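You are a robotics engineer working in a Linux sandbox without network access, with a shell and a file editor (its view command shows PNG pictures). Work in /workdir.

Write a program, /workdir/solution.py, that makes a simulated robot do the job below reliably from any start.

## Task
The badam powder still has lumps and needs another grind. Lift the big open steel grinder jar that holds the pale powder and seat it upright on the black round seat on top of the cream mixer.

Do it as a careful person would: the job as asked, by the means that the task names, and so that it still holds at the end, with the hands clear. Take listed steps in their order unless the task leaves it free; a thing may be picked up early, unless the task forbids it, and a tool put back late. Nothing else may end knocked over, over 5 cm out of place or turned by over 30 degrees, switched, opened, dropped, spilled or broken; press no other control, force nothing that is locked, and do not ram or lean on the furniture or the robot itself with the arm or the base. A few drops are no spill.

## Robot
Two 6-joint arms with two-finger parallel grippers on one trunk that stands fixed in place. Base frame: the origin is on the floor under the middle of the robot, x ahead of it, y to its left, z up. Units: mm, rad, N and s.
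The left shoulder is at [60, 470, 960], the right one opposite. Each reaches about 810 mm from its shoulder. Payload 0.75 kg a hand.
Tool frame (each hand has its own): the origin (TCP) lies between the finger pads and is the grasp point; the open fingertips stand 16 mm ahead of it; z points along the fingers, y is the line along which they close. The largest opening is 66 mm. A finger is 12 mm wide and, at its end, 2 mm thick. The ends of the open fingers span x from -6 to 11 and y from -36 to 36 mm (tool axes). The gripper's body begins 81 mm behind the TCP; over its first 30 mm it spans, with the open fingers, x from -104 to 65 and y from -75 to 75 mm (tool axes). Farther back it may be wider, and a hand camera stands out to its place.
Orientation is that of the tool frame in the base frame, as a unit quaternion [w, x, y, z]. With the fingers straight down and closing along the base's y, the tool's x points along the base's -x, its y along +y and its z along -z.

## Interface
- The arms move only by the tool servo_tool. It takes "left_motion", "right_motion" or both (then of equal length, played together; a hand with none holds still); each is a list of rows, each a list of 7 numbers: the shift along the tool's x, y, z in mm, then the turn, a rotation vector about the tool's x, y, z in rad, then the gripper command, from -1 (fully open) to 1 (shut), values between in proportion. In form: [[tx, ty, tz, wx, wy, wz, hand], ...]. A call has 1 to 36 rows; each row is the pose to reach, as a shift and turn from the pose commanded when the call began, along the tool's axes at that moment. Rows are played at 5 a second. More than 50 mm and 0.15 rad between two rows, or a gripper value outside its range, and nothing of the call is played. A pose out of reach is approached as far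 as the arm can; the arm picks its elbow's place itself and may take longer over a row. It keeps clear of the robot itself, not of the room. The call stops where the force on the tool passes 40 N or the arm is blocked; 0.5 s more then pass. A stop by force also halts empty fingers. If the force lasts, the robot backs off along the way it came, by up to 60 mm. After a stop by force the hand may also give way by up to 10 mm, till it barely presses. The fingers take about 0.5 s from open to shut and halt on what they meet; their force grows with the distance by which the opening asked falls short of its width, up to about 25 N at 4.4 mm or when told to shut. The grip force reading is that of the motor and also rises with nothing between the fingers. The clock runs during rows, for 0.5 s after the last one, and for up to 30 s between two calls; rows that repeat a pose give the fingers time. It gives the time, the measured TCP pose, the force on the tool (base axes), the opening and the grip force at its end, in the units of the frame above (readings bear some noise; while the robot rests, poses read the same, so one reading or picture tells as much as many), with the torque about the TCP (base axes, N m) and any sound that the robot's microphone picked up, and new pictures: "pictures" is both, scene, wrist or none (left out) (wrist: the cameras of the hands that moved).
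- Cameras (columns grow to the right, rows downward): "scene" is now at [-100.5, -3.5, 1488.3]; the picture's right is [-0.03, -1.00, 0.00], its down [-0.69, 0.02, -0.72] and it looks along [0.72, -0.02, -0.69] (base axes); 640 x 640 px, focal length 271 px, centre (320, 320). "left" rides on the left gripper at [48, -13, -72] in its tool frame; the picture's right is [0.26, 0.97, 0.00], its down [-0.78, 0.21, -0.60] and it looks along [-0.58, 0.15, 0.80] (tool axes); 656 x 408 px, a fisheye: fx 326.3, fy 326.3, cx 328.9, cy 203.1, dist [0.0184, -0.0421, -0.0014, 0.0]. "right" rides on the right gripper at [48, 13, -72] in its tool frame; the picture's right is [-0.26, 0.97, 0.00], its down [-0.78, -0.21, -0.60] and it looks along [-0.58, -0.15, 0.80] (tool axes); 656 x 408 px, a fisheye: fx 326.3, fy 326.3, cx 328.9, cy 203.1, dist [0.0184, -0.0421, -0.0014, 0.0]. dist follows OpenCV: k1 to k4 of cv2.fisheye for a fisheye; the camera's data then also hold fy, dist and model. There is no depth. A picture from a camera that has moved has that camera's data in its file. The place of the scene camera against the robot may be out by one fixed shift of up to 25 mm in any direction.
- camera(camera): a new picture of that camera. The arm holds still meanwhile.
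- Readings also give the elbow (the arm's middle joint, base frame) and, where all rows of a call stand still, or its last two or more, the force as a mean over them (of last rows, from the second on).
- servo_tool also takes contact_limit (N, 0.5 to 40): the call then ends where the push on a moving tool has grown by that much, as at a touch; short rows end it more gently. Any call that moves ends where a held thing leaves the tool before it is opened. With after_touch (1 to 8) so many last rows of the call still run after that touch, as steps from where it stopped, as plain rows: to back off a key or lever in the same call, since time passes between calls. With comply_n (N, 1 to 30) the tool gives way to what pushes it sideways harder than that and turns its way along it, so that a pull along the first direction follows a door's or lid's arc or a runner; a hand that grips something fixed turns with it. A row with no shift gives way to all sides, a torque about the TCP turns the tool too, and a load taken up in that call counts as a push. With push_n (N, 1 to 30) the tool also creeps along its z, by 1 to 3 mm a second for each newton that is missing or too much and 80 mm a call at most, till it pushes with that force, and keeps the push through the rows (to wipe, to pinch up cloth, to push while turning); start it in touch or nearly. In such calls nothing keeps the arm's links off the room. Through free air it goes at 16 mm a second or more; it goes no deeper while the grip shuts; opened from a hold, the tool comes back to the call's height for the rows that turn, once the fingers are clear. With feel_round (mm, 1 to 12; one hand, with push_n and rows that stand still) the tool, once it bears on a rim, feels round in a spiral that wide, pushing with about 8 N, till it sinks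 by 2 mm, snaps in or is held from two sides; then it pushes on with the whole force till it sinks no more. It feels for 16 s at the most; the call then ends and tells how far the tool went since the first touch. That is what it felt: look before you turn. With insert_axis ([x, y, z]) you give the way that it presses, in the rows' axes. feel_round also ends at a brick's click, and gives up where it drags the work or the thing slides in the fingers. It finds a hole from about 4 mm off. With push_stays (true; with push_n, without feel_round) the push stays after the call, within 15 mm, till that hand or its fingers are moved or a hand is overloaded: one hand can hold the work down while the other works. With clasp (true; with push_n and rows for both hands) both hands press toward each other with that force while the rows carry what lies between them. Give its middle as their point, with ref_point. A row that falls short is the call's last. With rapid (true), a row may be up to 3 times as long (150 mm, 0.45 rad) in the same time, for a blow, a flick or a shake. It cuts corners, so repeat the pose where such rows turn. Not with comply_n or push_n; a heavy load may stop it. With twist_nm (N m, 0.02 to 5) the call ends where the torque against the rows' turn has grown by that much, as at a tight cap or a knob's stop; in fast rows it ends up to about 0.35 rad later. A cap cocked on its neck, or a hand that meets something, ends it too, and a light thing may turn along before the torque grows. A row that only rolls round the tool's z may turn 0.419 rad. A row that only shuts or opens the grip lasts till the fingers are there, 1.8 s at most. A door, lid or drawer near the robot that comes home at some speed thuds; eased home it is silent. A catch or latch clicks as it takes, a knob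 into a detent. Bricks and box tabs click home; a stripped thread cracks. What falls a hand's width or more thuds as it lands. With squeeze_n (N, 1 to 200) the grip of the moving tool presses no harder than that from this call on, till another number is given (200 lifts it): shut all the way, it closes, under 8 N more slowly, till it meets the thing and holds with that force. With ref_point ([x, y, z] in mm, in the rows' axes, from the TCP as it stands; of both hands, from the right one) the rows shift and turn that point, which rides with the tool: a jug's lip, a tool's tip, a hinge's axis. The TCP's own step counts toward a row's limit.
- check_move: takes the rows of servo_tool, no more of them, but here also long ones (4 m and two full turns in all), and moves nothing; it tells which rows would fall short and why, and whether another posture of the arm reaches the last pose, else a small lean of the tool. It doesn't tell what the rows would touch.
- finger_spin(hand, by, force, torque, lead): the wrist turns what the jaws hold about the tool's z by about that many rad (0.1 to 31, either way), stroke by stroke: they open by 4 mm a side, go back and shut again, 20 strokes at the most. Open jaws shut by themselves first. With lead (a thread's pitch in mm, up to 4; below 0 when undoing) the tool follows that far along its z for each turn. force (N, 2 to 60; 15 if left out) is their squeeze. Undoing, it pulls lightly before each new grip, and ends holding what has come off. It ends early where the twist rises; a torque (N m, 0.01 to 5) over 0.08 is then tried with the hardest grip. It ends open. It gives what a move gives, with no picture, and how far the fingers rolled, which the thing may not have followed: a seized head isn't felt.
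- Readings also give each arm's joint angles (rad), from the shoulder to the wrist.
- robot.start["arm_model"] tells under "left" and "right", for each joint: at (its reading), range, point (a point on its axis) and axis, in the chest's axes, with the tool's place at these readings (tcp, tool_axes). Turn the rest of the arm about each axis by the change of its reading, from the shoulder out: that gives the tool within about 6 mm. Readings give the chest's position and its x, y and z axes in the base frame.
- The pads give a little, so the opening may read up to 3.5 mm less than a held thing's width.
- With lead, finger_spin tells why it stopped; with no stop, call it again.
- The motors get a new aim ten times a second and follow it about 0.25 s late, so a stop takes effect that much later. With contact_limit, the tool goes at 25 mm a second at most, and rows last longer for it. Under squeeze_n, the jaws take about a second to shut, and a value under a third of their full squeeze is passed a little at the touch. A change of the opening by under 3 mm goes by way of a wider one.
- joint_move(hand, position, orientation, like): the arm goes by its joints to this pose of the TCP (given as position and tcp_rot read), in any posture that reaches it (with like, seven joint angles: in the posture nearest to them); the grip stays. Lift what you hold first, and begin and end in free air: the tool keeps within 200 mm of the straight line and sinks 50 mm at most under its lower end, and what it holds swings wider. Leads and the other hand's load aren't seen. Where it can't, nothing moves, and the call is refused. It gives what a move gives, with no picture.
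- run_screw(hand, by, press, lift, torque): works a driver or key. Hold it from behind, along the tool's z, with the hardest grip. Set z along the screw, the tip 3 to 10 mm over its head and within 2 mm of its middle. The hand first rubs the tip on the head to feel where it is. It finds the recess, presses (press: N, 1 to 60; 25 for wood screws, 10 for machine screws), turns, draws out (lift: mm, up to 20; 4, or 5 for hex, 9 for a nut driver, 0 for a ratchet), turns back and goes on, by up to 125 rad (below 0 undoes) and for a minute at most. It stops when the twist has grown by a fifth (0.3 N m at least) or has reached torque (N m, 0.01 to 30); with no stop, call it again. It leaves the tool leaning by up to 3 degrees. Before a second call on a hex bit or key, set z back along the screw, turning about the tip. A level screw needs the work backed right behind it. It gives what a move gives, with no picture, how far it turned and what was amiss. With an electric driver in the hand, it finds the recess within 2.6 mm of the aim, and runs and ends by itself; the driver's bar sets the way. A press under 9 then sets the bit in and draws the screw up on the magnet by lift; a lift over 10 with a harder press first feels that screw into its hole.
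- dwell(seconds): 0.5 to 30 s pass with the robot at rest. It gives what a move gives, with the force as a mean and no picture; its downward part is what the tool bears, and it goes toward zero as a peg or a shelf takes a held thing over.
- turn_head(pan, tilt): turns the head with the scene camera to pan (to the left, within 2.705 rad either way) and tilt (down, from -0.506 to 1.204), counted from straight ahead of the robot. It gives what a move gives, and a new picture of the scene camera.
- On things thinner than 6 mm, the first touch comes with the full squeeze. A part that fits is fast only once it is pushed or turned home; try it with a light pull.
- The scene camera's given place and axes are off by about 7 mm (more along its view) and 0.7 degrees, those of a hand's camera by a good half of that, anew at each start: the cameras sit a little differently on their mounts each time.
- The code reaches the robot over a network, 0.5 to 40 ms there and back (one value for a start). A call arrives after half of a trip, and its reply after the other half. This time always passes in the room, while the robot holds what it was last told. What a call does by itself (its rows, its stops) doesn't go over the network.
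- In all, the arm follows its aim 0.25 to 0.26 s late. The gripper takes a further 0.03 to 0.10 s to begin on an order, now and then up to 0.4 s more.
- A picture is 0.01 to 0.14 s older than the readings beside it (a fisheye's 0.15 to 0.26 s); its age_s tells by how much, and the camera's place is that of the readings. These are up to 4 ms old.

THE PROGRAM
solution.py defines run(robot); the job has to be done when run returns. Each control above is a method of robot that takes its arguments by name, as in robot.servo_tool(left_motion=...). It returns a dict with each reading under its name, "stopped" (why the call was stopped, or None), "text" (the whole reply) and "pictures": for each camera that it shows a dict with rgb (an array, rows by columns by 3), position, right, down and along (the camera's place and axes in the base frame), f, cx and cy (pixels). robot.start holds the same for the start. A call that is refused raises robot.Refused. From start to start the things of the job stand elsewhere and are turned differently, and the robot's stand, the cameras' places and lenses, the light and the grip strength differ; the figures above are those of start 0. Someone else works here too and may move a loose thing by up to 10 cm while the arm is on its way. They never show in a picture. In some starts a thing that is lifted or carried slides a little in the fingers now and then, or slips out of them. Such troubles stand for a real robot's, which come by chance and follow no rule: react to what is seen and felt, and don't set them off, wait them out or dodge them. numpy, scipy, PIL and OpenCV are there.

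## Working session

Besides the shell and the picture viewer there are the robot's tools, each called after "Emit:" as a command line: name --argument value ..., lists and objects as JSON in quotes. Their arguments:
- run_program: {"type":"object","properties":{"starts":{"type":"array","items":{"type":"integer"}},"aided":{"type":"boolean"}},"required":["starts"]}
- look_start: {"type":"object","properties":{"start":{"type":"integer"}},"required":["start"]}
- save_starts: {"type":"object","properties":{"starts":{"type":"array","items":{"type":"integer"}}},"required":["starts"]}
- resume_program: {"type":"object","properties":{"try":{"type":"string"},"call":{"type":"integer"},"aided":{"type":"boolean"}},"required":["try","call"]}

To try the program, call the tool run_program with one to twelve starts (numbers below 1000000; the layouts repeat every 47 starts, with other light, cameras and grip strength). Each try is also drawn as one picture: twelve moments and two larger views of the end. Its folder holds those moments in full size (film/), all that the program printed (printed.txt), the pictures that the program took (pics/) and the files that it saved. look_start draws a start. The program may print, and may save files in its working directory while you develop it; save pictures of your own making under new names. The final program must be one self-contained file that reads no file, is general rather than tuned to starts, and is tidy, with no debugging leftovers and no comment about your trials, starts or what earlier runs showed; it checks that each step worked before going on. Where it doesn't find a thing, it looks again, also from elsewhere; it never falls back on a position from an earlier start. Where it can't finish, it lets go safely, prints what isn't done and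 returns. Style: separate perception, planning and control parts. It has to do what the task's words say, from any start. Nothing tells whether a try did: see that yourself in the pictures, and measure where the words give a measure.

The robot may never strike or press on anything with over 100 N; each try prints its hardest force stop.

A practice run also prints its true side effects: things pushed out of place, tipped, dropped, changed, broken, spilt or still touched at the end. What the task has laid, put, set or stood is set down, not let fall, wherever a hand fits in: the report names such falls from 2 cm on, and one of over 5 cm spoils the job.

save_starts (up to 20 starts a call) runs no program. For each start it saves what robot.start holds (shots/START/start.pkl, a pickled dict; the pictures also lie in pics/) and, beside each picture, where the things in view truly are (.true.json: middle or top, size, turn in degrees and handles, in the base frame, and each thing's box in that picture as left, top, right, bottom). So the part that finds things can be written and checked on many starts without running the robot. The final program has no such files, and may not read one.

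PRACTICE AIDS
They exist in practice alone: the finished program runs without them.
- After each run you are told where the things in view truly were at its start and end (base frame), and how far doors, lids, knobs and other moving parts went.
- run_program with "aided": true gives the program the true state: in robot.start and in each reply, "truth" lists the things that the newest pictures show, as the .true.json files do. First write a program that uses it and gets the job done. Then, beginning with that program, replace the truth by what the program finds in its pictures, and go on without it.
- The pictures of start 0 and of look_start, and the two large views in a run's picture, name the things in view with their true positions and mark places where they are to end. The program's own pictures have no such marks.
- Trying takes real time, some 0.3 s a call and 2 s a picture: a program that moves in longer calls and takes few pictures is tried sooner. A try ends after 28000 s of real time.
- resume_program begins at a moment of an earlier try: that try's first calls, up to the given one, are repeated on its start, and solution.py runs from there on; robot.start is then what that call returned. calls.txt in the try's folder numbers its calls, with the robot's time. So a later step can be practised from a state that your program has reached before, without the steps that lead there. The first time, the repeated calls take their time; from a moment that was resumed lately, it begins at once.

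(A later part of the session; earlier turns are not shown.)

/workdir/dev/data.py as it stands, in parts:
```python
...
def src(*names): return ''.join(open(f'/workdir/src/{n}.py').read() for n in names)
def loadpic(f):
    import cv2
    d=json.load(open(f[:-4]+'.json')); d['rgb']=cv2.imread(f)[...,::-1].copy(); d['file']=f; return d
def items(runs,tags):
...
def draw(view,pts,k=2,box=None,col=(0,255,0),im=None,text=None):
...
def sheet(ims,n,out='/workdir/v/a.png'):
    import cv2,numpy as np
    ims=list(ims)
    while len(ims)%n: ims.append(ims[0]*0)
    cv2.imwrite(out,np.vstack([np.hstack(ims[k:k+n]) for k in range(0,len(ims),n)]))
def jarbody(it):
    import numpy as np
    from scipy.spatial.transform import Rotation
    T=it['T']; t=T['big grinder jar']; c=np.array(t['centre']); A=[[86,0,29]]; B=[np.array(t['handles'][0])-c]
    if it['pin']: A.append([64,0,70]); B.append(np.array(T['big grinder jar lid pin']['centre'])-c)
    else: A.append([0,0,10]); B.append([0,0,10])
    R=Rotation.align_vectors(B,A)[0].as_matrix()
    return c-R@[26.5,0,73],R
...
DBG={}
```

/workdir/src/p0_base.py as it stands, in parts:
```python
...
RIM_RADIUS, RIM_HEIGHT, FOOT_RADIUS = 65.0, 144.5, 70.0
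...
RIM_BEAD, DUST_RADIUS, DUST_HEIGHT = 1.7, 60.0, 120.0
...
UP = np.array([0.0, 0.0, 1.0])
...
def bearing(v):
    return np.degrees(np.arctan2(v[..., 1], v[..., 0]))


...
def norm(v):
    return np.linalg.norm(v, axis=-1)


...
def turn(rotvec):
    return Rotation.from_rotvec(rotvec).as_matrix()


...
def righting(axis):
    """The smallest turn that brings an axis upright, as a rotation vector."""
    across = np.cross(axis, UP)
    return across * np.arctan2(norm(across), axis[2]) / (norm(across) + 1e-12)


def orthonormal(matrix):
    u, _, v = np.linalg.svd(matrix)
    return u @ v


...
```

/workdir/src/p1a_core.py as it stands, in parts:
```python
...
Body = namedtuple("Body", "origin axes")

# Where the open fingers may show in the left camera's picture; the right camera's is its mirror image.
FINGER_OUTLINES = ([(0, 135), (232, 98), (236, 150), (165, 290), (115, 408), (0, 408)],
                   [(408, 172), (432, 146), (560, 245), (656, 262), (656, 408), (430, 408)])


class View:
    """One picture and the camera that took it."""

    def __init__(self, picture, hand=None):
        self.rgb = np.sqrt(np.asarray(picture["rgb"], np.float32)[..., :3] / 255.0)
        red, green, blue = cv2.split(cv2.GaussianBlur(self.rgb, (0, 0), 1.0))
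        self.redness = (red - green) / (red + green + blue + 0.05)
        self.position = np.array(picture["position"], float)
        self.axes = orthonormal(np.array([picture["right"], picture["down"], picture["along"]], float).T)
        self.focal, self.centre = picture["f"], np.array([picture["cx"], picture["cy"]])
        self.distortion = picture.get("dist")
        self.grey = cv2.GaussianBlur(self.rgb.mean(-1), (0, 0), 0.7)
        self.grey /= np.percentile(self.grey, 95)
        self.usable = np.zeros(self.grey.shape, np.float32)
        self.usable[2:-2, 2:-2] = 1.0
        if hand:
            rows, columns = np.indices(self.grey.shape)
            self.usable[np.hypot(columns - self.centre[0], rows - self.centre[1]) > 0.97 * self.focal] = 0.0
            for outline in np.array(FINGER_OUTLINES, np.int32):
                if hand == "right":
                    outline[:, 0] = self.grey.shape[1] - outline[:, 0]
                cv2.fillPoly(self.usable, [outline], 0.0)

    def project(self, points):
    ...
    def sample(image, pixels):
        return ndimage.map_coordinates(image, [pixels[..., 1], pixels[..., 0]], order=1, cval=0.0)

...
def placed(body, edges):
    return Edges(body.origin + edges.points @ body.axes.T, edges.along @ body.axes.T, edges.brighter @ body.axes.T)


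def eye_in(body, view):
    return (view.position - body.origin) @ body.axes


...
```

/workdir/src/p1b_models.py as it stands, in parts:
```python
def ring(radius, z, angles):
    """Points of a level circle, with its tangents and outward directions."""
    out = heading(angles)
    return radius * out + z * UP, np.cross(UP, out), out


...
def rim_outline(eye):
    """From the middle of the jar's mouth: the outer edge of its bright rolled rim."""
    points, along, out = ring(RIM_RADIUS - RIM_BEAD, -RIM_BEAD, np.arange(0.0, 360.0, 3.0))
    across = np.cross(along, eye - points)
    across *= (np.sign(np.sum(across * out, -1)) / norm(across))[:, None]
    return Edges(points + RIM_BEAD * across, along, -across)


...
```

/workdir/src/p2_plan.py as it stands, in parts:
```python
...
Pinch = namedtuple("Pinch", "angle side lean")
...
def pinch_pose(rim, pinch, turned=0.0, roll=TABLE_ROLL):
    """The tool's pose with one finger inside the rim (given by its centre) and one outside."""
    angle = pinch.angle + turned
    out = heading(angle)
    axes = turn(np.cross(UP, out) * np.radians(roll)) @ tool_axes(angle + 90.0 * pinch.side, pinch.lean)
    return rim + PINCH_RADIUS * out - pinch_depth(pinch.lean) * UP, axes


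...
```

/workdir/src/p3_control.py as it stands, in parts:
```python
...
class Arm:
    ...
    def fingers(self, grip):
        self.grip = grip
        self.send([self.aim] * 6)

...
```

View /workdir/v/a.png

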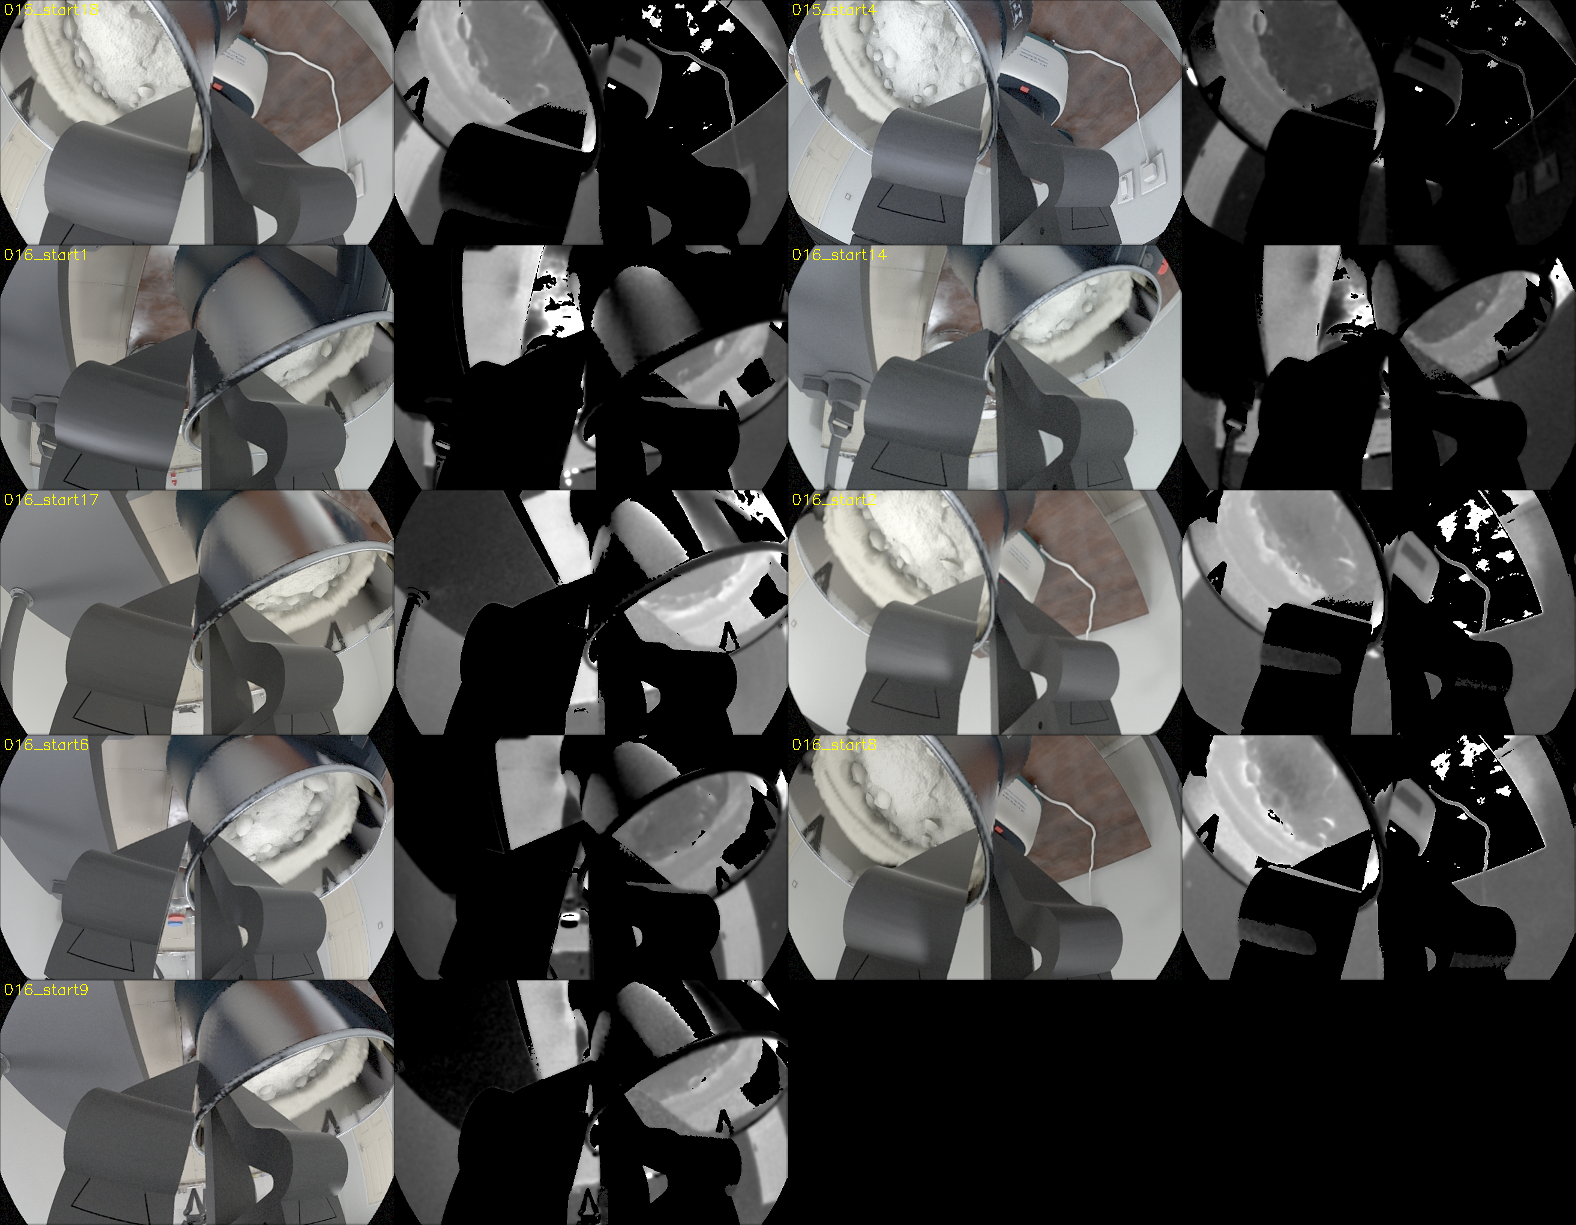

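```bash
cd /workdir; python - <<'E'
s=open('/workdir/src/p1a_core.py').read()
s=s.replace('''# Where the open fingers may show in the left camera's picture; the right camera's is its mirror image.
FINGER_OUTLINES = ([(0, 135), (232, 98), (236, 150), (165, 290), (115, 408), (0, 408)],
                   [(408, 172), (432, 146), (560, 245), (656, 262), (656, 408), (430, 408)])
''','''# Where the fingers may show in the left camera's picture; the right camera's is its mirror image.
OPEN_FINGERS = ([(0, 135), (232, 98), (236, 150), (165, 290), (115, 408), (0, 408)],
                [(408, 172), (432, 146), (560, 245), (656, 262), (656, 408), (430, 408)])
SHUT_FINGERS = ([(325, 130), (135, 195), (65, 260), (40, 408), (620, 408), (600, 280), (480, 268)],)
''').replace("def __init__(self, picture, hand=None):","def __init__(self, picture, hand=None, shut=False):").replace("np.array(FINGER_OUTLINES, np.int32)","np.array(SHUT_FINGERS if shut else OPEN_FINGERS, np.int32)")
s=s.replace('''        self.redness = (red - green) / (red + green + blue + 0.05)
''','''        self.redness = (red - green) / (red + green + blue + 0.05)
        self.yellowness = (green - blue) / (red + green + blue + 0.05)
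''')
open('/workdir/src/p1a_core.py','w').write(s)
E
cat >> src/p1b_models.py <<'E'


def held_rim(view, expected, tcp):
    """Where the rim lies in the fingers, from its dark band round the jar's pale inside. The jar may have
    slid down from where it is expected, or swung about the tool's centre point."""
    paleness = cv2.GaussianBlur(view.grey + 12.0 * view.yellowness, (0, 0), 1.5)
    band, along, out = ring(RIM_RADIUS - RIM_BEAD, -RIM_BEAD, np.arange(0.0, 360.0, 5.0))
    pivot, eye = (tcp - expected.origin) @ expected.axes, eye_in(expected, view)
    random = np.random.default_rng(0)
    middle, spread = np.array([0.0, 0.0, -10.0, 0.0, 0.0, 0.0]), np.array([3.0, 3.0, 14.0, 0.17, 0.17, 0.0])

    def scores(changes):
        turns = turn(changes[:, 3:]).transpose(0, 2, 1)
        points = (band - pivot + changes[:, None, :3]) @ turns + pivot
        across = np.cross(along @ turns, eye - points)
        across *= (np.sign(np.sum(across * (out @ turns), -1)) / norm(across))[..., None]
        on, inside = (view.project(expected.origin + (points - depth * across) @ expected.axes.T) for depth in (0.5, 3.5))
        seen = view.sample(view.usable, on) * view.sample(view.usable, inside)
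        steps = np.clip(view.sample(paleness, inside) - view.sample(paleness, on), -0.3, 0.3) * seen
        return steps.sum(1) / np.maximum(seen.sum(1), 25.0) - 0.0004 * norm(changes[:, :2]) ** 2

    changes = middle + spread * random.standard_normal((8000, 6))
    for shrink in (0.25, 0.15, 0.08, 0.04, 0.0):
        score = scores(changes)
        best = changes[np.argsort(-score)[:40]]
        changes = np.r_[best, np.repeat(best, 50, 0) + shrink * spread * random.standard_normal((2000, 6))]
    axes = expected.axes @ turn(best[0, 3:])
    DBG.update(held=score.max(), ch=best[0])
    return Body(tcp + axes @ (best[0, :3] - pivot), axes)
E
cat > dev/c10.py <<'E'
from data import *
exec(src('p0_base','p1a_core','p1b_models','p2_plan'))
np.set_printoptions(precision=1,suppress=True,linewidth=200)
# camera in tool
C=np.array([48,-13,-72.]); A=orthonormal(np.array([[.26,.97,0],[-.78,.21,-.6],[-.58,.15,.8]]).T)
ims=[]
for it in items(['015','016'],['slid','lifted']):
    if it['camera']!='left': continue
    v=View(loadpic(it['file']),'left',True); R=v.axes@A.T; p=v.position-R@C; o,Rj=jarbody(it); rt=o+Rj[:,2]*RIM_HEIGHT
    side=1 if (rt-p)@R[:,1]>0 else -1
    for sd in (1,-1):
        p0,R0=pinch_pose(np.zeros(3),Pinch(0.,sd,20.))
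        if np.sign(-p0@R0[:,1])==side: break
    Q=R@R0.T; ex=Body(p-Q@p0,Q); t0=time.time()
    b=held_rim(v,ex,p)
    print(it['run'],it['tag'],sd,'bite %.1f true~%.1f'%((b.origin-p)@b.axes[:,2],(rt-p)@Rj[:,2]),'score %.3f'%DBG['held'],DBG['ch'][:3],np.degrees(DBG['ch'][3:]),'tilt',np.degrees(righting(b.axes[:,2])),np.degrees(righting(Rj[:,2])),round(time.time()-t0,1))
    ims.append(draw(v,v.project(placed(b,rim_outline(eye_in(b,v))).points),k=0.6,text=it['run']+it['tag']))
sheet(ims[:20],5)
E
python dev/c10.py
```

```text
015_start18 slid -1 bite 14.4 true~21.4 score 0.213 [-2.1 -1.7 -4.6] [ 2.1 -8.4  0. ] tilt [-7.9 -3.3  0. ] [ 0.  -0.1  0. ] 0.5
015_start18 lifted -1 bite 9.6 true~23.4 score 0.231 [-1.3 -2.  -9.4] [ -3.  -11.6   0. ] tilt [-3.8  2.3  0. ] [-0.9  3.9  0. ] 0.4
015_start4 slid -1 bite -11.4 true~20.3 score 0.228 [  2.6   2.7 -30.4] [-3.   1.9  0. ] tilt [ 2.5  3.2 -0. ] [-0.   0.1  0. ] 0.4
015_start4 lifted -1 bite 2.2 true~18.6 score 0.260 [ -1.6  -2.  -16.8] [ -5.8 -12.9   0. ] tilt [-4.7  5.8  0. ] [-0.4  5.3  0. ] 0.4
016_start1 slid 1 bite 25.1 true~22.3 score 0.251 [-0.5  3.3  6.1] [  0.9 -15.8   0. ] tilt [  2.5 -15.4   0. ] [ 1.2  0.7 -0. ] 0.4
016_start1 lifted 1 bite 24.6 true~28.6 score 0.236 [-0.   1.2  5.6] [  2.7 -17.6   0. ] tilt [ 3.4 -9.   0. ] [ 4.3  3.1 -0. ] 0.4
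016_start14 slid 1 bite 18.6 true~22.2 score 0.247 [-0.6  0.6 -0.4] [ -4.9 -14.5   0. ] tilt [ -4.1 -14.5   0. ] [ 0.1  0.  -0. ] 0.4
016_start14 lifted 1 bite 1.5 true~1.0 score 0.232 [  2.9  -0.3 -17.5] [ -5.8 -27.3   0. ] tilt [ -3.7 -19.5   0. ] [ 2.4 -7.4  0. ] 0.4
016_start17 slid 1 bite 13.6 true~19.1 score 0.227 [-1.7  3.7 -5.4] [ -4.9 -13.8   0. ] tilt [-10.2  -9.9   0. ] [-1.9  0.5  0. ] 0.5
016_start17 lifted 1 bite 13.1 true~21.0 score 0.245 [ 1.3  3.6 -5.9] [ -2.8 -17.1   0. ] tilt [-6.5 -6.9  0. ] [ 0.4  3.4 -0. ] 0.5
016_start2 slid -1 bite -23.6 true~18.1 score 0.241 [  4.3  -1.2 -42.6] [-3.   3.3  0. ] tilt [ 2.6  4.3 -0. ] [-0.  0.  0.] 0.4
016_start2 lifted -1 bite 4.0 true~23.0 score 0.259 [  0.9  -2.5 -15. ] [  0.9 -13.7   0. ] tilt [-4.  -2.6  0. ] [-1.2  0.6  0. ] 0.4
016_start3 slid -1 bite -4.4 true~19.0 score 0.208 [ -0.5  -3.3 -23.4] [ 5.8 -5.1  0. ] tilt [-5.2 -5.7  0. ] [-0.   0.1  0. ] 0.4
016_start6 slid 1 bite 12.2 true~16.8 score 0.262 [ 1.3  4.3 -6.8] [-6.9 -8.1  0. ] tilt [-7.2 -6.9  0. ] [-0.  0.  0.] 0.4
016_start6 lifted 1 bite 7.4 true~8.2 score 0.251 [  1.2   3.1 -11.6] [  5.6 -18.3   0. ] tilt [  4.8 -10.    0. ] [ 7.1 -0.7  0. ] 0.4
016_start8 slid -1 bite 18.0 true~21.6 score 0.219 [-0.7  0.1 -1. ] [ 7.6 -9.2  0. ] tilt [ -5.2 -10.7   0. ] [-0.  0.  0.] 0.4
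016_start8 lifted -1 bite 12.4 true~20.8 score 0.230 [-1.6 -1.4 -6.6] [ -2.1 -14.3   0. ] tilt [-6.3 -0.8  0. ] [-3.   3.5  0. ] 0.4
016_start9 slid 1 bite 11.3 true~17.8 score 0.249 [-0.7  1.  -7.7] [ -8.1 -13.9   0. ] tilt [-10.7 -10.9   0. ] [ 0.1 -0.   0. ] 0.4
016_start9 lifted 1 bite 12.8 true~21.6 score 0.251 [ 1.3  0.7 -6.2] [ -3.6 -19.4   0. ] tilt [ -6.4 -10.1   0. ] [ 1.9 -0.8  0. ] 0.4
```

View /workdir/v/a.png

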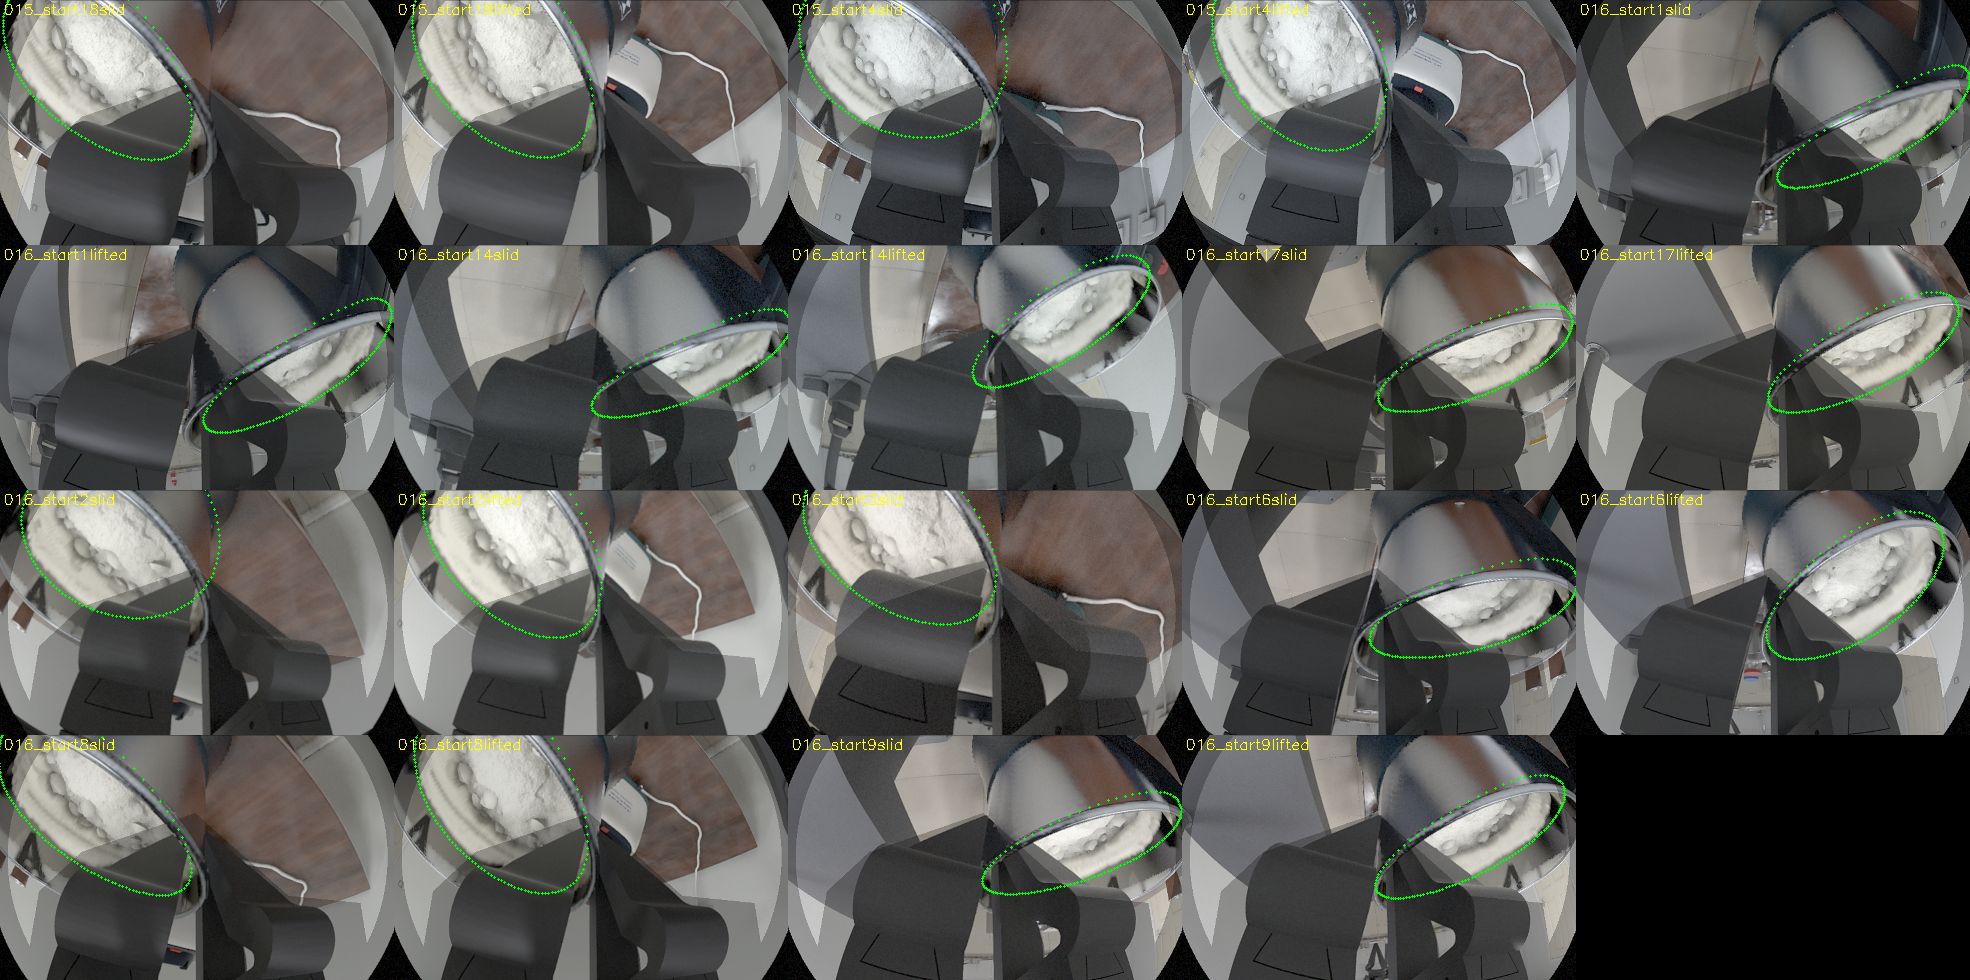

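```bash
cd /workdir; python - <<'E'
s=open('/workdir/src/p1b_models.py').read()
s=s[:s.index("def held_rim")]+'''def held_rim(view, expected, tcp):
    """Where the rim lies in the fingers. The jar's pale inside is bounded by the near rim and by the line up
    to which the far wall is dusted. It may have slid down or swung about the tool's centre point."""
    paleness = cv2.GaussianBlur(view.grey + 12.0 * view.yellowness, (0, 0), 1.5)
    pivot, eye = (tcp - expected.origin) @ expected.axes, eye_in(expected, view)
    near, far = bearing(eye) + np.arange(-60.0, 61.0, 3.0), bearing(eye) + np.arange(80.0, 281.0, 8.0)
    lines = ((ring(RIM_RADIUS - RIM_BEAD, -RIM_BEAD, near), (0.8, 2.6), 1.0),
             (ring(RIM_RADIUS - RIM_BEAD, -RIM_BEAD, far), (0.0, 3.5), 0.5),
             (ring(DUST_RADIUS, DUST_HEIGHT - RIM_HEIGHT, far), (-4.0, 4.0), 0.7))

    def scores(changes):
        turns = turn(changes[:, 3:]).transpose(0, 2, 1)
        total = -0.0006 * norm(changes[:, :2]) ** 2
        for (points, along, out), depths, weight in lines:
            points = (points - pivot + changes[:, None, :3]) @ turns + pivot
            inward = np.cross(eye - points, along @ turns)
            inward /= norm(inward)[..., None]
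            dark, pale = (view.project(expected.origin + (points + d * inward) @ expected.axes.T) for d in depths)
            seen = view.sample(view.usable, dark) * view.sample(view.usable, pale)
            steps = np.clip(view.sample(paleness, pale) - view.sample(paleness, dark), -0.3, 0.3) * seen
            total += weight * steps.sum(1) / np.maximum(seen.sum(1), 0.4 * seen.shape[1])
        return total

    random = np.random.default_rng(0)
    spread = np.array([3.0, 3.0, 14.0, 0.15, 0.15, 0.0])
    changes = [0.0, 0.0, -8.0, 0.0, 0.0, 0.0] + spread * random.standard_normal((8000, 6))
    for shrink in (0.25, 0.15, 0.08, 0.04, 0.0):
        score = scores(changes)
        best = changes[np.argsort(-score)[:40]]
        changes = np.r_[best, np.repeat(best, 50, 0) + shrink * spread * random.standard_normal((2000, 6))]
    axes = expected.axes @ turn(best[0, 3:])
    DBG.update(held=score.max(), ch=best[0])
    return Body(tcp + axes @ (best[0, :3] - pivot), axes)
'''
open('/workdir/src/p1b_models.py','w').write(s)
s=open('/workdir/dev/c10.py').read()
s=s.replace("ims=[]","import sys; DUST_HEIGHT=float(sys.argv[1]); ims=[]").replace("v.project(placed(b,rim_outline(eye_in(b,v))).points)","v.project(b.origin+np.r_[ring(63.3,-1.7,np.arange(0,360,3.))[0],ring(DUST_RADIUS,DUST_HEIGHT-RIM_HEIGHT,np.arange(0,360,9.))[0]]@b.axes.T)")
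open('/workdir/dev/c10.py','w').write(s)
E
python dev/c10.py 112 | cut -c1-150;  python dev/c10.py 120| cut -c1-150
```

```text
015_start18 slid -1 bite 17.9 true~21.4 score 0.334 [-2.5 -2.7 -1.1] [-4.3  1.7  0. ] tilt [ 1.6  4.  -0. ] [ 0.  -0.1  0. ] 0.5
015_start18 lifted -1 bite 5.6 true~23.4 score 0.376 [ -3.2  -4.2 -13.4] [-12.4   1.1   0. ] tilt [ 8.2 12.6 -0. ] [-0.9  3.9  0. ] 0.5
015_start4 slid -1 bite 10.1 true~20.3 score 0.354 [-0.5 -5.2 -8.9] [-1.2  3.7  0. ] tilt [ 4.4  1.5 -0. ] [-0.   0.1  0. ] 0.5
015_start4 lifted -1 bite 5.5 true~18.6 score 0.377 [  0.2  -2.9 -13.5] [-12.8  -0.8   0. ] tilt [ 7.2 13.  -0. ] [-0.4  5.3  0. ] 0.5
016_start1 slid 1 bite 30.1 true~22.3 score 0.428 [-0.8 -0.3 11.1] [ 7.7 -2.6  0. ] tilt [ 7.9 -1.6  0. ] [ 1.2  0.7 -0. ] 0.5
016_start1 lifted 1 bite 29.1 true~28.6 score 0.441 [-2.2  1.5 10.1] [12.1 -4.4  0. ] tilt [11.1  5.1 -0. ] [ 4.3  3.1 -0. ] 0.5
016_start14 slid 1 bite 22.5 true~22.2 score 0.453 [ 0.3 -1.2  3.5] [ 2.1 -1.7  0. ] tilt [ 1.7 -1.2  0. ] [ 0.1  0.  -0. ] 0.5
016_start14 lifted 1 bite 3.1 true~1.0 score 0.450 [  0.7  -3.  -15.9] [  1.5 -13.9   0. ] tilt [ 1.8 -5.3  0. ] [ 2.4 -7.4  0. ] 0.5
016_start17 slid 1 bite 16.5 true~19.1 score 0.526 [-1.5 -1.2 -2.5] [-0.2 -0.1  0. ] tilt [-0.   0.5  0. ] [-1.9  0.5  0. ] 0.5
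016_start17 lifted 1 bite 16.2 true~21.0 score 0.515 [-0.9 -4.4 -2.8] [ 0. -4.  0.] tilt [ 1.2  4.  -0. ] [ 0.4  3.4 -0. ] 0.5
016_start2 slid -1 bite 10.4 true~18.1 score 0.365 [ 0.3 -4.5 -8.6] [-0.4  0.5  0. ] tilt [ 1.   0.8 -0. ] [-0.  0.  0.] 0.5
016_start2 lifted -1 bite 5.9 true~23.0 score 0.364 [  0.   -3.2 -13.1] [-3.7 -0.4  0. ] tilt [ 6.6  6.7 -0. ] [-1.2  0.6  0. ] 0.4
016_start3 slid -1 bite -6.3 true~19.0 score 0.413 [ -0.3   1.6 -25.3] [12.7  9.6  0. ] tilt [  9.2 -13.    0. ] [-0.   0.1  0. ] 0.5
016_start6 slid 1 bite 11.8 true~16.8 score 0.483 [ 0.5  3.5 -7.2] [-4.9  5.6  0. ] tilt [-4.3  6.6  0. ] [-0.  0.  0.] 0.5
016_start6 lifted 1 bite 10.0 true~8.2 score 0.475 [ 4.5  1.3 -9. ] [  5.6 -19.4   0. ] tilt [  4.8 -11.2   0. ] [ 7.1 -0.7  0. ] 0.5
016_start8 slid -1 bite 15.3 true~21.6 score 0.371 [-4.9 -4.7 -3.7] [1.4 4.8 0. ] tilt [ 5.5  0.2 -0. ] [-0.  0.  0.] 0.5
016_start8 lifted -1 bite 8.2 true~20.8 score 0.366 [ -3.6  -5.7 -10.8] [-7.5 -0.4  0. ] tilt [ 4.8  9.  -0. ] [-3.   3.5  0. ] 0.5
016_start9 slid 1 bite 9.8 true~17.8 score 0.495 [-3.4 -1.4 -9.2] [-5.5  0.5  0. ] tilt [-4.6  2.4  0. ] [ 0.1 -0.   0. ] 0.5
016_start9 lifted 1 bite 12.5 true~21.6 score 0.508 [ 0.7  0.6 -6.5] [ -3.3 -19.    0. ] tilt [-6.1 -9.8  0. ] [ 1.9 -0.8  0. ] 0.5
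015_start18 slid -1 bite 19.0 true~21.4 score 0.328 [ 0.3 -4.7 -0. ] [-4.3 -2.2  0. ] tilt [-2.3  3.7  0. ] [ 0.  -0.1  0. ] 0.5
015_start18 lifted -1 bite 0.2 true~23.4 score 0.373 [ -2.8  -6.5 -18.8] [-9.4  0.4  0. ] tilt [ 7.7  9.6 -0. ] [-0.9  3.9  0. ] 0.5
015_start4 slid -1 bite -9.4 true~20.3 score 0.395 [  5.2  -0.9 -28.4] [-7.1  9.8  0. ] tilt [10.3  7.6 -0. ] [-0.   0.1  0. ] 0.5
015_start4 lifted -1 bite -8.5 true~18.6 score 0.387 [ -0.2  -7.8 -27.5] [-8.8  1.4  0. ] tilt [ 9.5  9.  -0. ] [-0.4  5.3  0. ] 0.5
016_start1 slid 1 bite 27.3 true~22.3 score 0.455 [-0.8  0.3  8.3] [ 5.  -6.7  0. ] tilt [ 5.6 -6.   0. ] [ 1.2  0.7 -0. ] 0.5
016_start1 lifted 1 bite 25.8 true~28.6 score 0.467 [-3.2 -2.1  6.8] [ 6.6 -8.6  0. ] tilt [ 6.2  0.3 -0. ] [ 4.3  3.1 -0. ] 0.5
016_start14 slid 1 bite 21.2 true~22.2 score 0.451 [0.  0.1 2.2] [ 0.7 -6.1  0. ] tilt [ 0.7 -5.6  0. ] [ 0.1  0.  -0. ] 0.5
016_start14 lifted 1 bite -0.5 true~1.0 score 0.489 [ -1.2   1.9 -19.5] [ -1.6 -18.4   0. ] tilt [ -0.7 -10.2   0. ] [ 2.4 -7.4  0. ] 0.5
016_start17 slid 1 bite 15.7 true~19.1 score 0.504 [-0.8 -1.2 -3.3] [-2.9 -4.4  0. ] tilt [-4.3 -2.2  0. ] [-1.9  0.5  0. ] 0.5
016_start17 lifted 1 bite 17.1 true~21.0 score 0.512 [ 0.6 -1.6 -1.9] [ 0.3 -9.2  0. ] tilt [-0.6 -0.8  0. ] [ 0.4  3.4 -0. ] 0.5
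016_start2 slid -1 bite 4.2 true~18.1 score 0.378 [ -0.7  -5.6 -14.8] [2.9 2.  0. ] tilt [ 3.7 -1.6  0. ] [-0.  0.  0.] 0.5
016_start2 lifted -1 bite 3.7 true~23.0 score 0.368 [ -0.1  -3.8 -15.3] [-1.3 -2.6  0. ] tilt [ 5.5  3.7 -0. ] [-1.2  0.6  0. ] 0.5
016_start3 slid -1 bite -12.8 true~19.0 score 0.439 [ -0.7  -0.7 -31.8] [16.7 12.6  0. ] tilt [ 12.2 -17.2   0. ] [-0.   0.1  0. ] 0.5
016_start6 slid 1 bite 13.5 true~16.8 score 0.473 [-0.2  1.3 -5.5] [-3.6  1.2  0. ] tilt [-3.3  2.2  0. ] [-0.  0.  0.] 0.5
016_start6 lifted 1 bite 6.9 true~8.2 score 0.479 [  0.1   1.5 -12.1] [ 6.4 -8.7  0. ] tilt [ 5.9 -0.5  0. ] [ 7.1 -0.7  0. ] 0.5
016_start8 slid -1 bite 18.5 true~21.6 score 0.380 [ 1.5 -6.4 -0.5] [ 2.5 -1.1  0. ] tilt [ 0.5 -3.   0. ] [-0.  0.  0.] 0.5
016_start8 lifted -1 bite 15.5 true~20.8 score 0.342 [ 1.6 -3.8 -3.5] [-4.8 -5.7  0. ] tilt [ 0.8  4.7 -0. ] [-3.   3.5  0. ] 0.5
016_start9 slid 1 bite 14.7 true~17.8 score 0.464 [ 0.5 -0.7 -4.3] [-2.5 -5.5  0. ] tilt [-3.1 -4.2  0. ] [ 0.1 -0.   0. ] 0.5
016_start9 lifted 1 bite 14.4 true~21.6 score 0.476 [-0.3 -5.7 -4.6] [ -0.8 -10.3   0. ] tilt [-1.8 -1.9  0. ] [ 1.9 -0.8  0. ] 0.5
```

View /workdir/v/a.png

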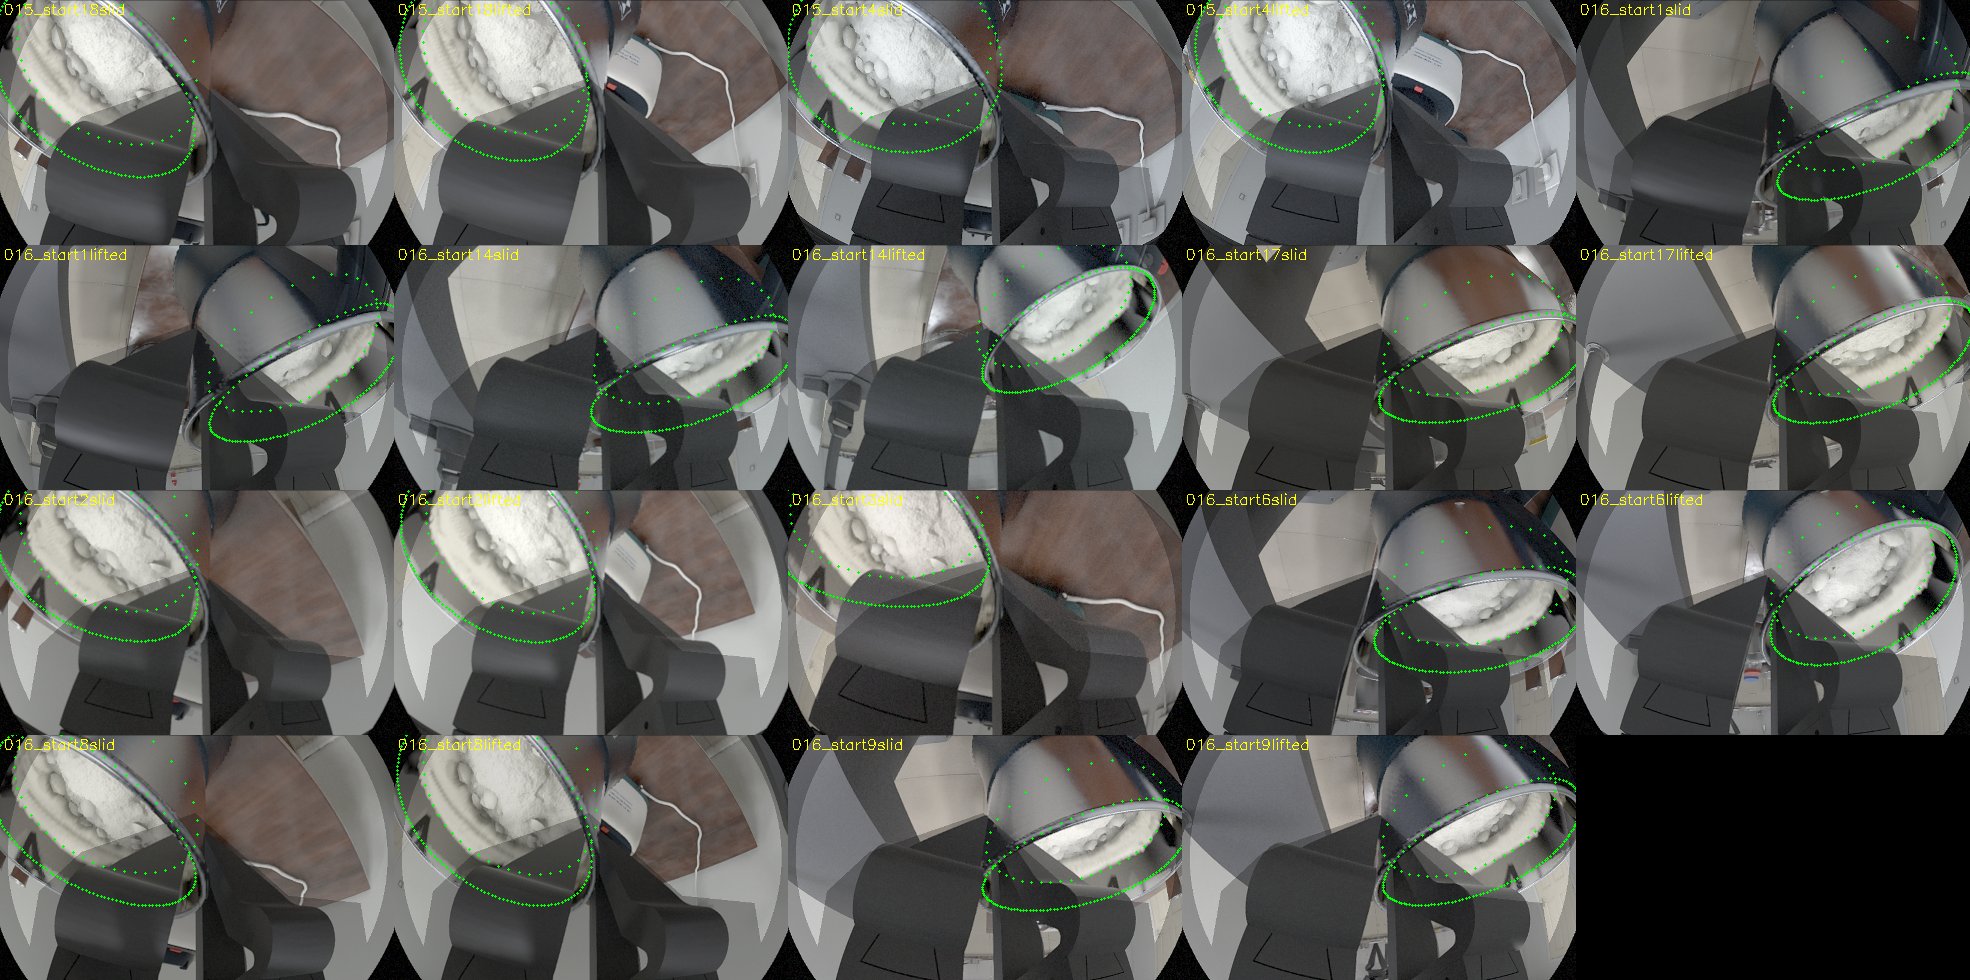

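```bash
cd /workdir; cat > dev/c8.py <<'E'
from data import *
exec(src('p0_base','p1a_core','p1b_models'))
ims=[]
for it in items(['015','016'],['slid','lifted','hover']):
    if it['camera']!='scene' or it['run'][4:] in('start18','start3','start4'): continue
    v=View(loadpic(it['file'])); o,R=jarbody(it); c=v.project(o+100*UP).astype(int); h=75; c=np.clip(c,h,640-h)
    ims.append(draw(v,[],k=2,box=(c[0]-h,c[1]-h,c[0]+h,c[1]+h),text=it['run']+it['tag']))
sheet(ims[:24],6)
E
python dev/c8.py
```

```text
(no output)
```

View /workdir/v/a.png

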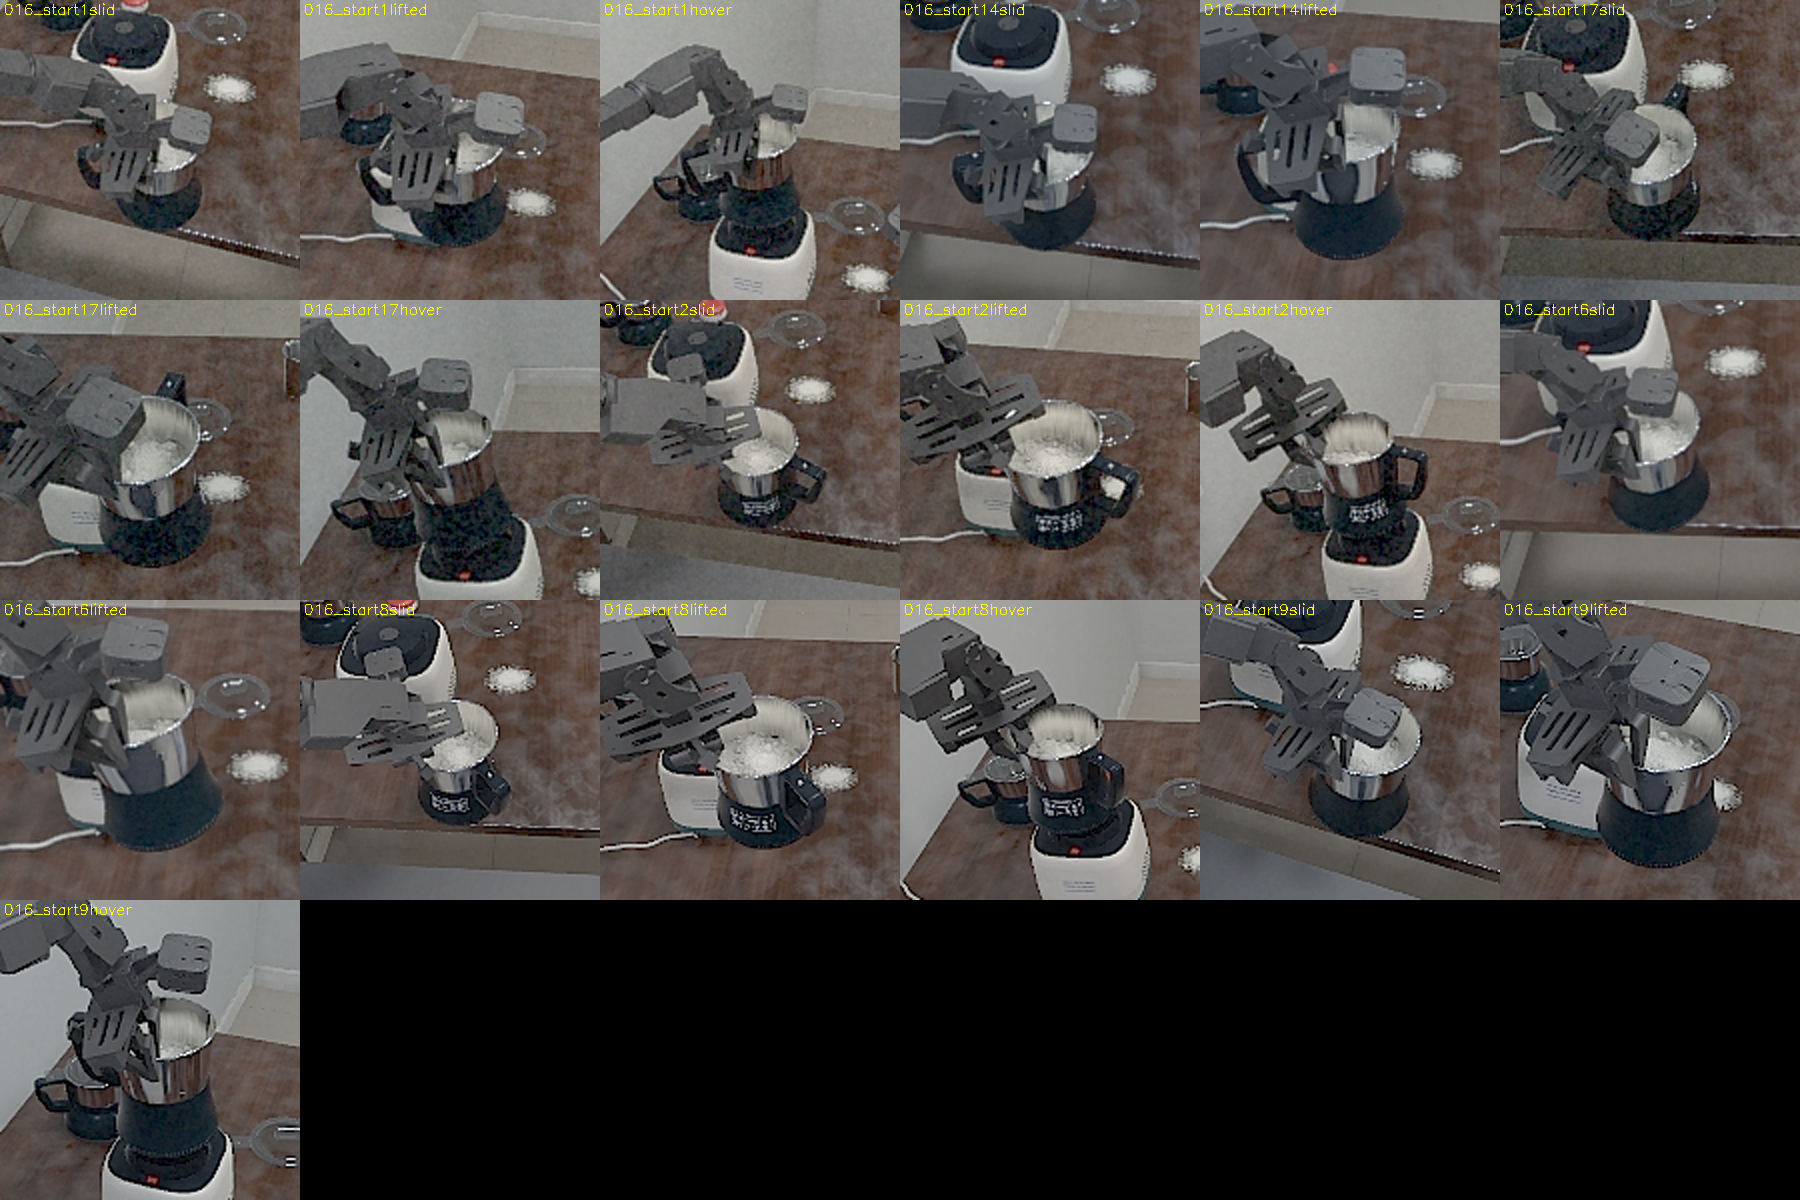

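```bash
cd /workdir; python - <<'E'
s=open('/workdir/src/p1b_models.py').read()
s=s[:s.index("def held_rim")]+'''def rim_drop(view, expected):
    """How far the held jar's near rim, a dark band before the pale powder, lies below its expected place."""
    paleness = cv2.GaussianBlur(view.grey + 12.0 * view.yellowness, (0, 0), 2.0)
    eye, drops = eye_in(expected, view), np.arange(-14.0, 42.0, 0.5)
    points, along, _ = ring(RIM_RADIUS - RIM_BEAD, -RIM_BEAD, bearing(eye) + np.arange(-40.0, 41.0, 2.0))
    points = points - drops[:, None, None] * UP
    inward = np.cross(eye - points, along)
    inward /= norm(inward)[..., None]
    band, inside = (view.project(expected.origin + (points + d * inward) @ expected.axes.T) for d in (0.3, 4.0))
    seen = view.sample(view.usable, band) * view.sample(view.usable, inside)
    pale = view.sample(paleness, inside)
    steps = np.clip(pale - view.sample(paleness, band), -0.5, 0.5) * np.clip(pale, 0.0, 1.0) * seen
    score = ndimage.gaussian_filter1d(steps.sum(1) / np.maximum(seen.sum(1), 15.0), 2.0)
    DBG.update(held=score.max(), second=score[abs(drops - drops[np.argmax(score)]) > 6].max())
    return drops[np.argmax(score)]
'''
open('/workdir/src/p1b_models.py','w').write(s)
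s=open('/workdir/dev/c10.py').read()
s=s[:s.index("    b=held_rim")]+'''    d=rim_drop(v,ex); b=Body(ex.origin-d*ex.axes[:,2],ex.axes)
    print(it['run'],it['tag'],sd,'bite %.1f true~%.1f'%(19-d,(rt-p)@Rj[:,2]),'score %.2f %.2f'%(DBG['held'],DBG['second']))
    ims.append(draw(v,v.project(placed(b,rim_outline(eye_in(b,v))).points),k=0.6,text=it['run']+it['tag']))
sheet(ims[:20],5)
'''
open('/workdir/dev/c10.py','w').write(s)
E
python dev/c10.py 112
```

```text
015_start18 slid -1 bite 19.0 true~21.4 score 0.35 0.26
015_start18 lifted -1 bite 8.5 true~23.4 score 0.36 0.10
015_start4 slid -1 bite 16.0 true~20.3 score 0.34 0.29
015_start4 lifted -1 bite 1.5 true~18.6 score 0.36 0.13
016_start1 slid 1 bite 22.5 true~22.3 score 0.32 0.07
016_start1 lifted 1 bite 21.0 true~28.6 score 0.25 0.15
016_start14 slid 1 bite 19.5 true~22.2 score 0.36 0.04
016_start14 lifted 1 bite -6.5 true~1.0 score 0.19 0.14
016_start17 slid 1 bite 16.5 true~19.1 score 0.38 0.03
016_start17 lifted 1 bite 14.0 true~21.0 score 0.27 0.12
016_start2 slid -1 bite 13.5 true~18.1 score 0.38 0.08
016_start2 lifted -1 bite 3.5 true~23.0 score 0.43 0.18
016_start3 slid -1 bite 2.5 true~19.0 score 0.43 0.04
016_start6 slid 1 bite 18.0 true~16.8 score 0.33 0.07
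016_start6 lifted 1 bite 0.5 true~8.2 score 0.25 0.13
016_start8 slid -1 bite 25.0 true~21.6 score 0.36 0.25
016_start8 lifted -1 bite 12.0 true~20.8 score 0.35 0.14
016_start9 slid 1 bite 15.0 true~17.8 score 0.39 0.06
016_start9 lifted 1 bite 11.0 true~21.6 score 0.29 0.10
```

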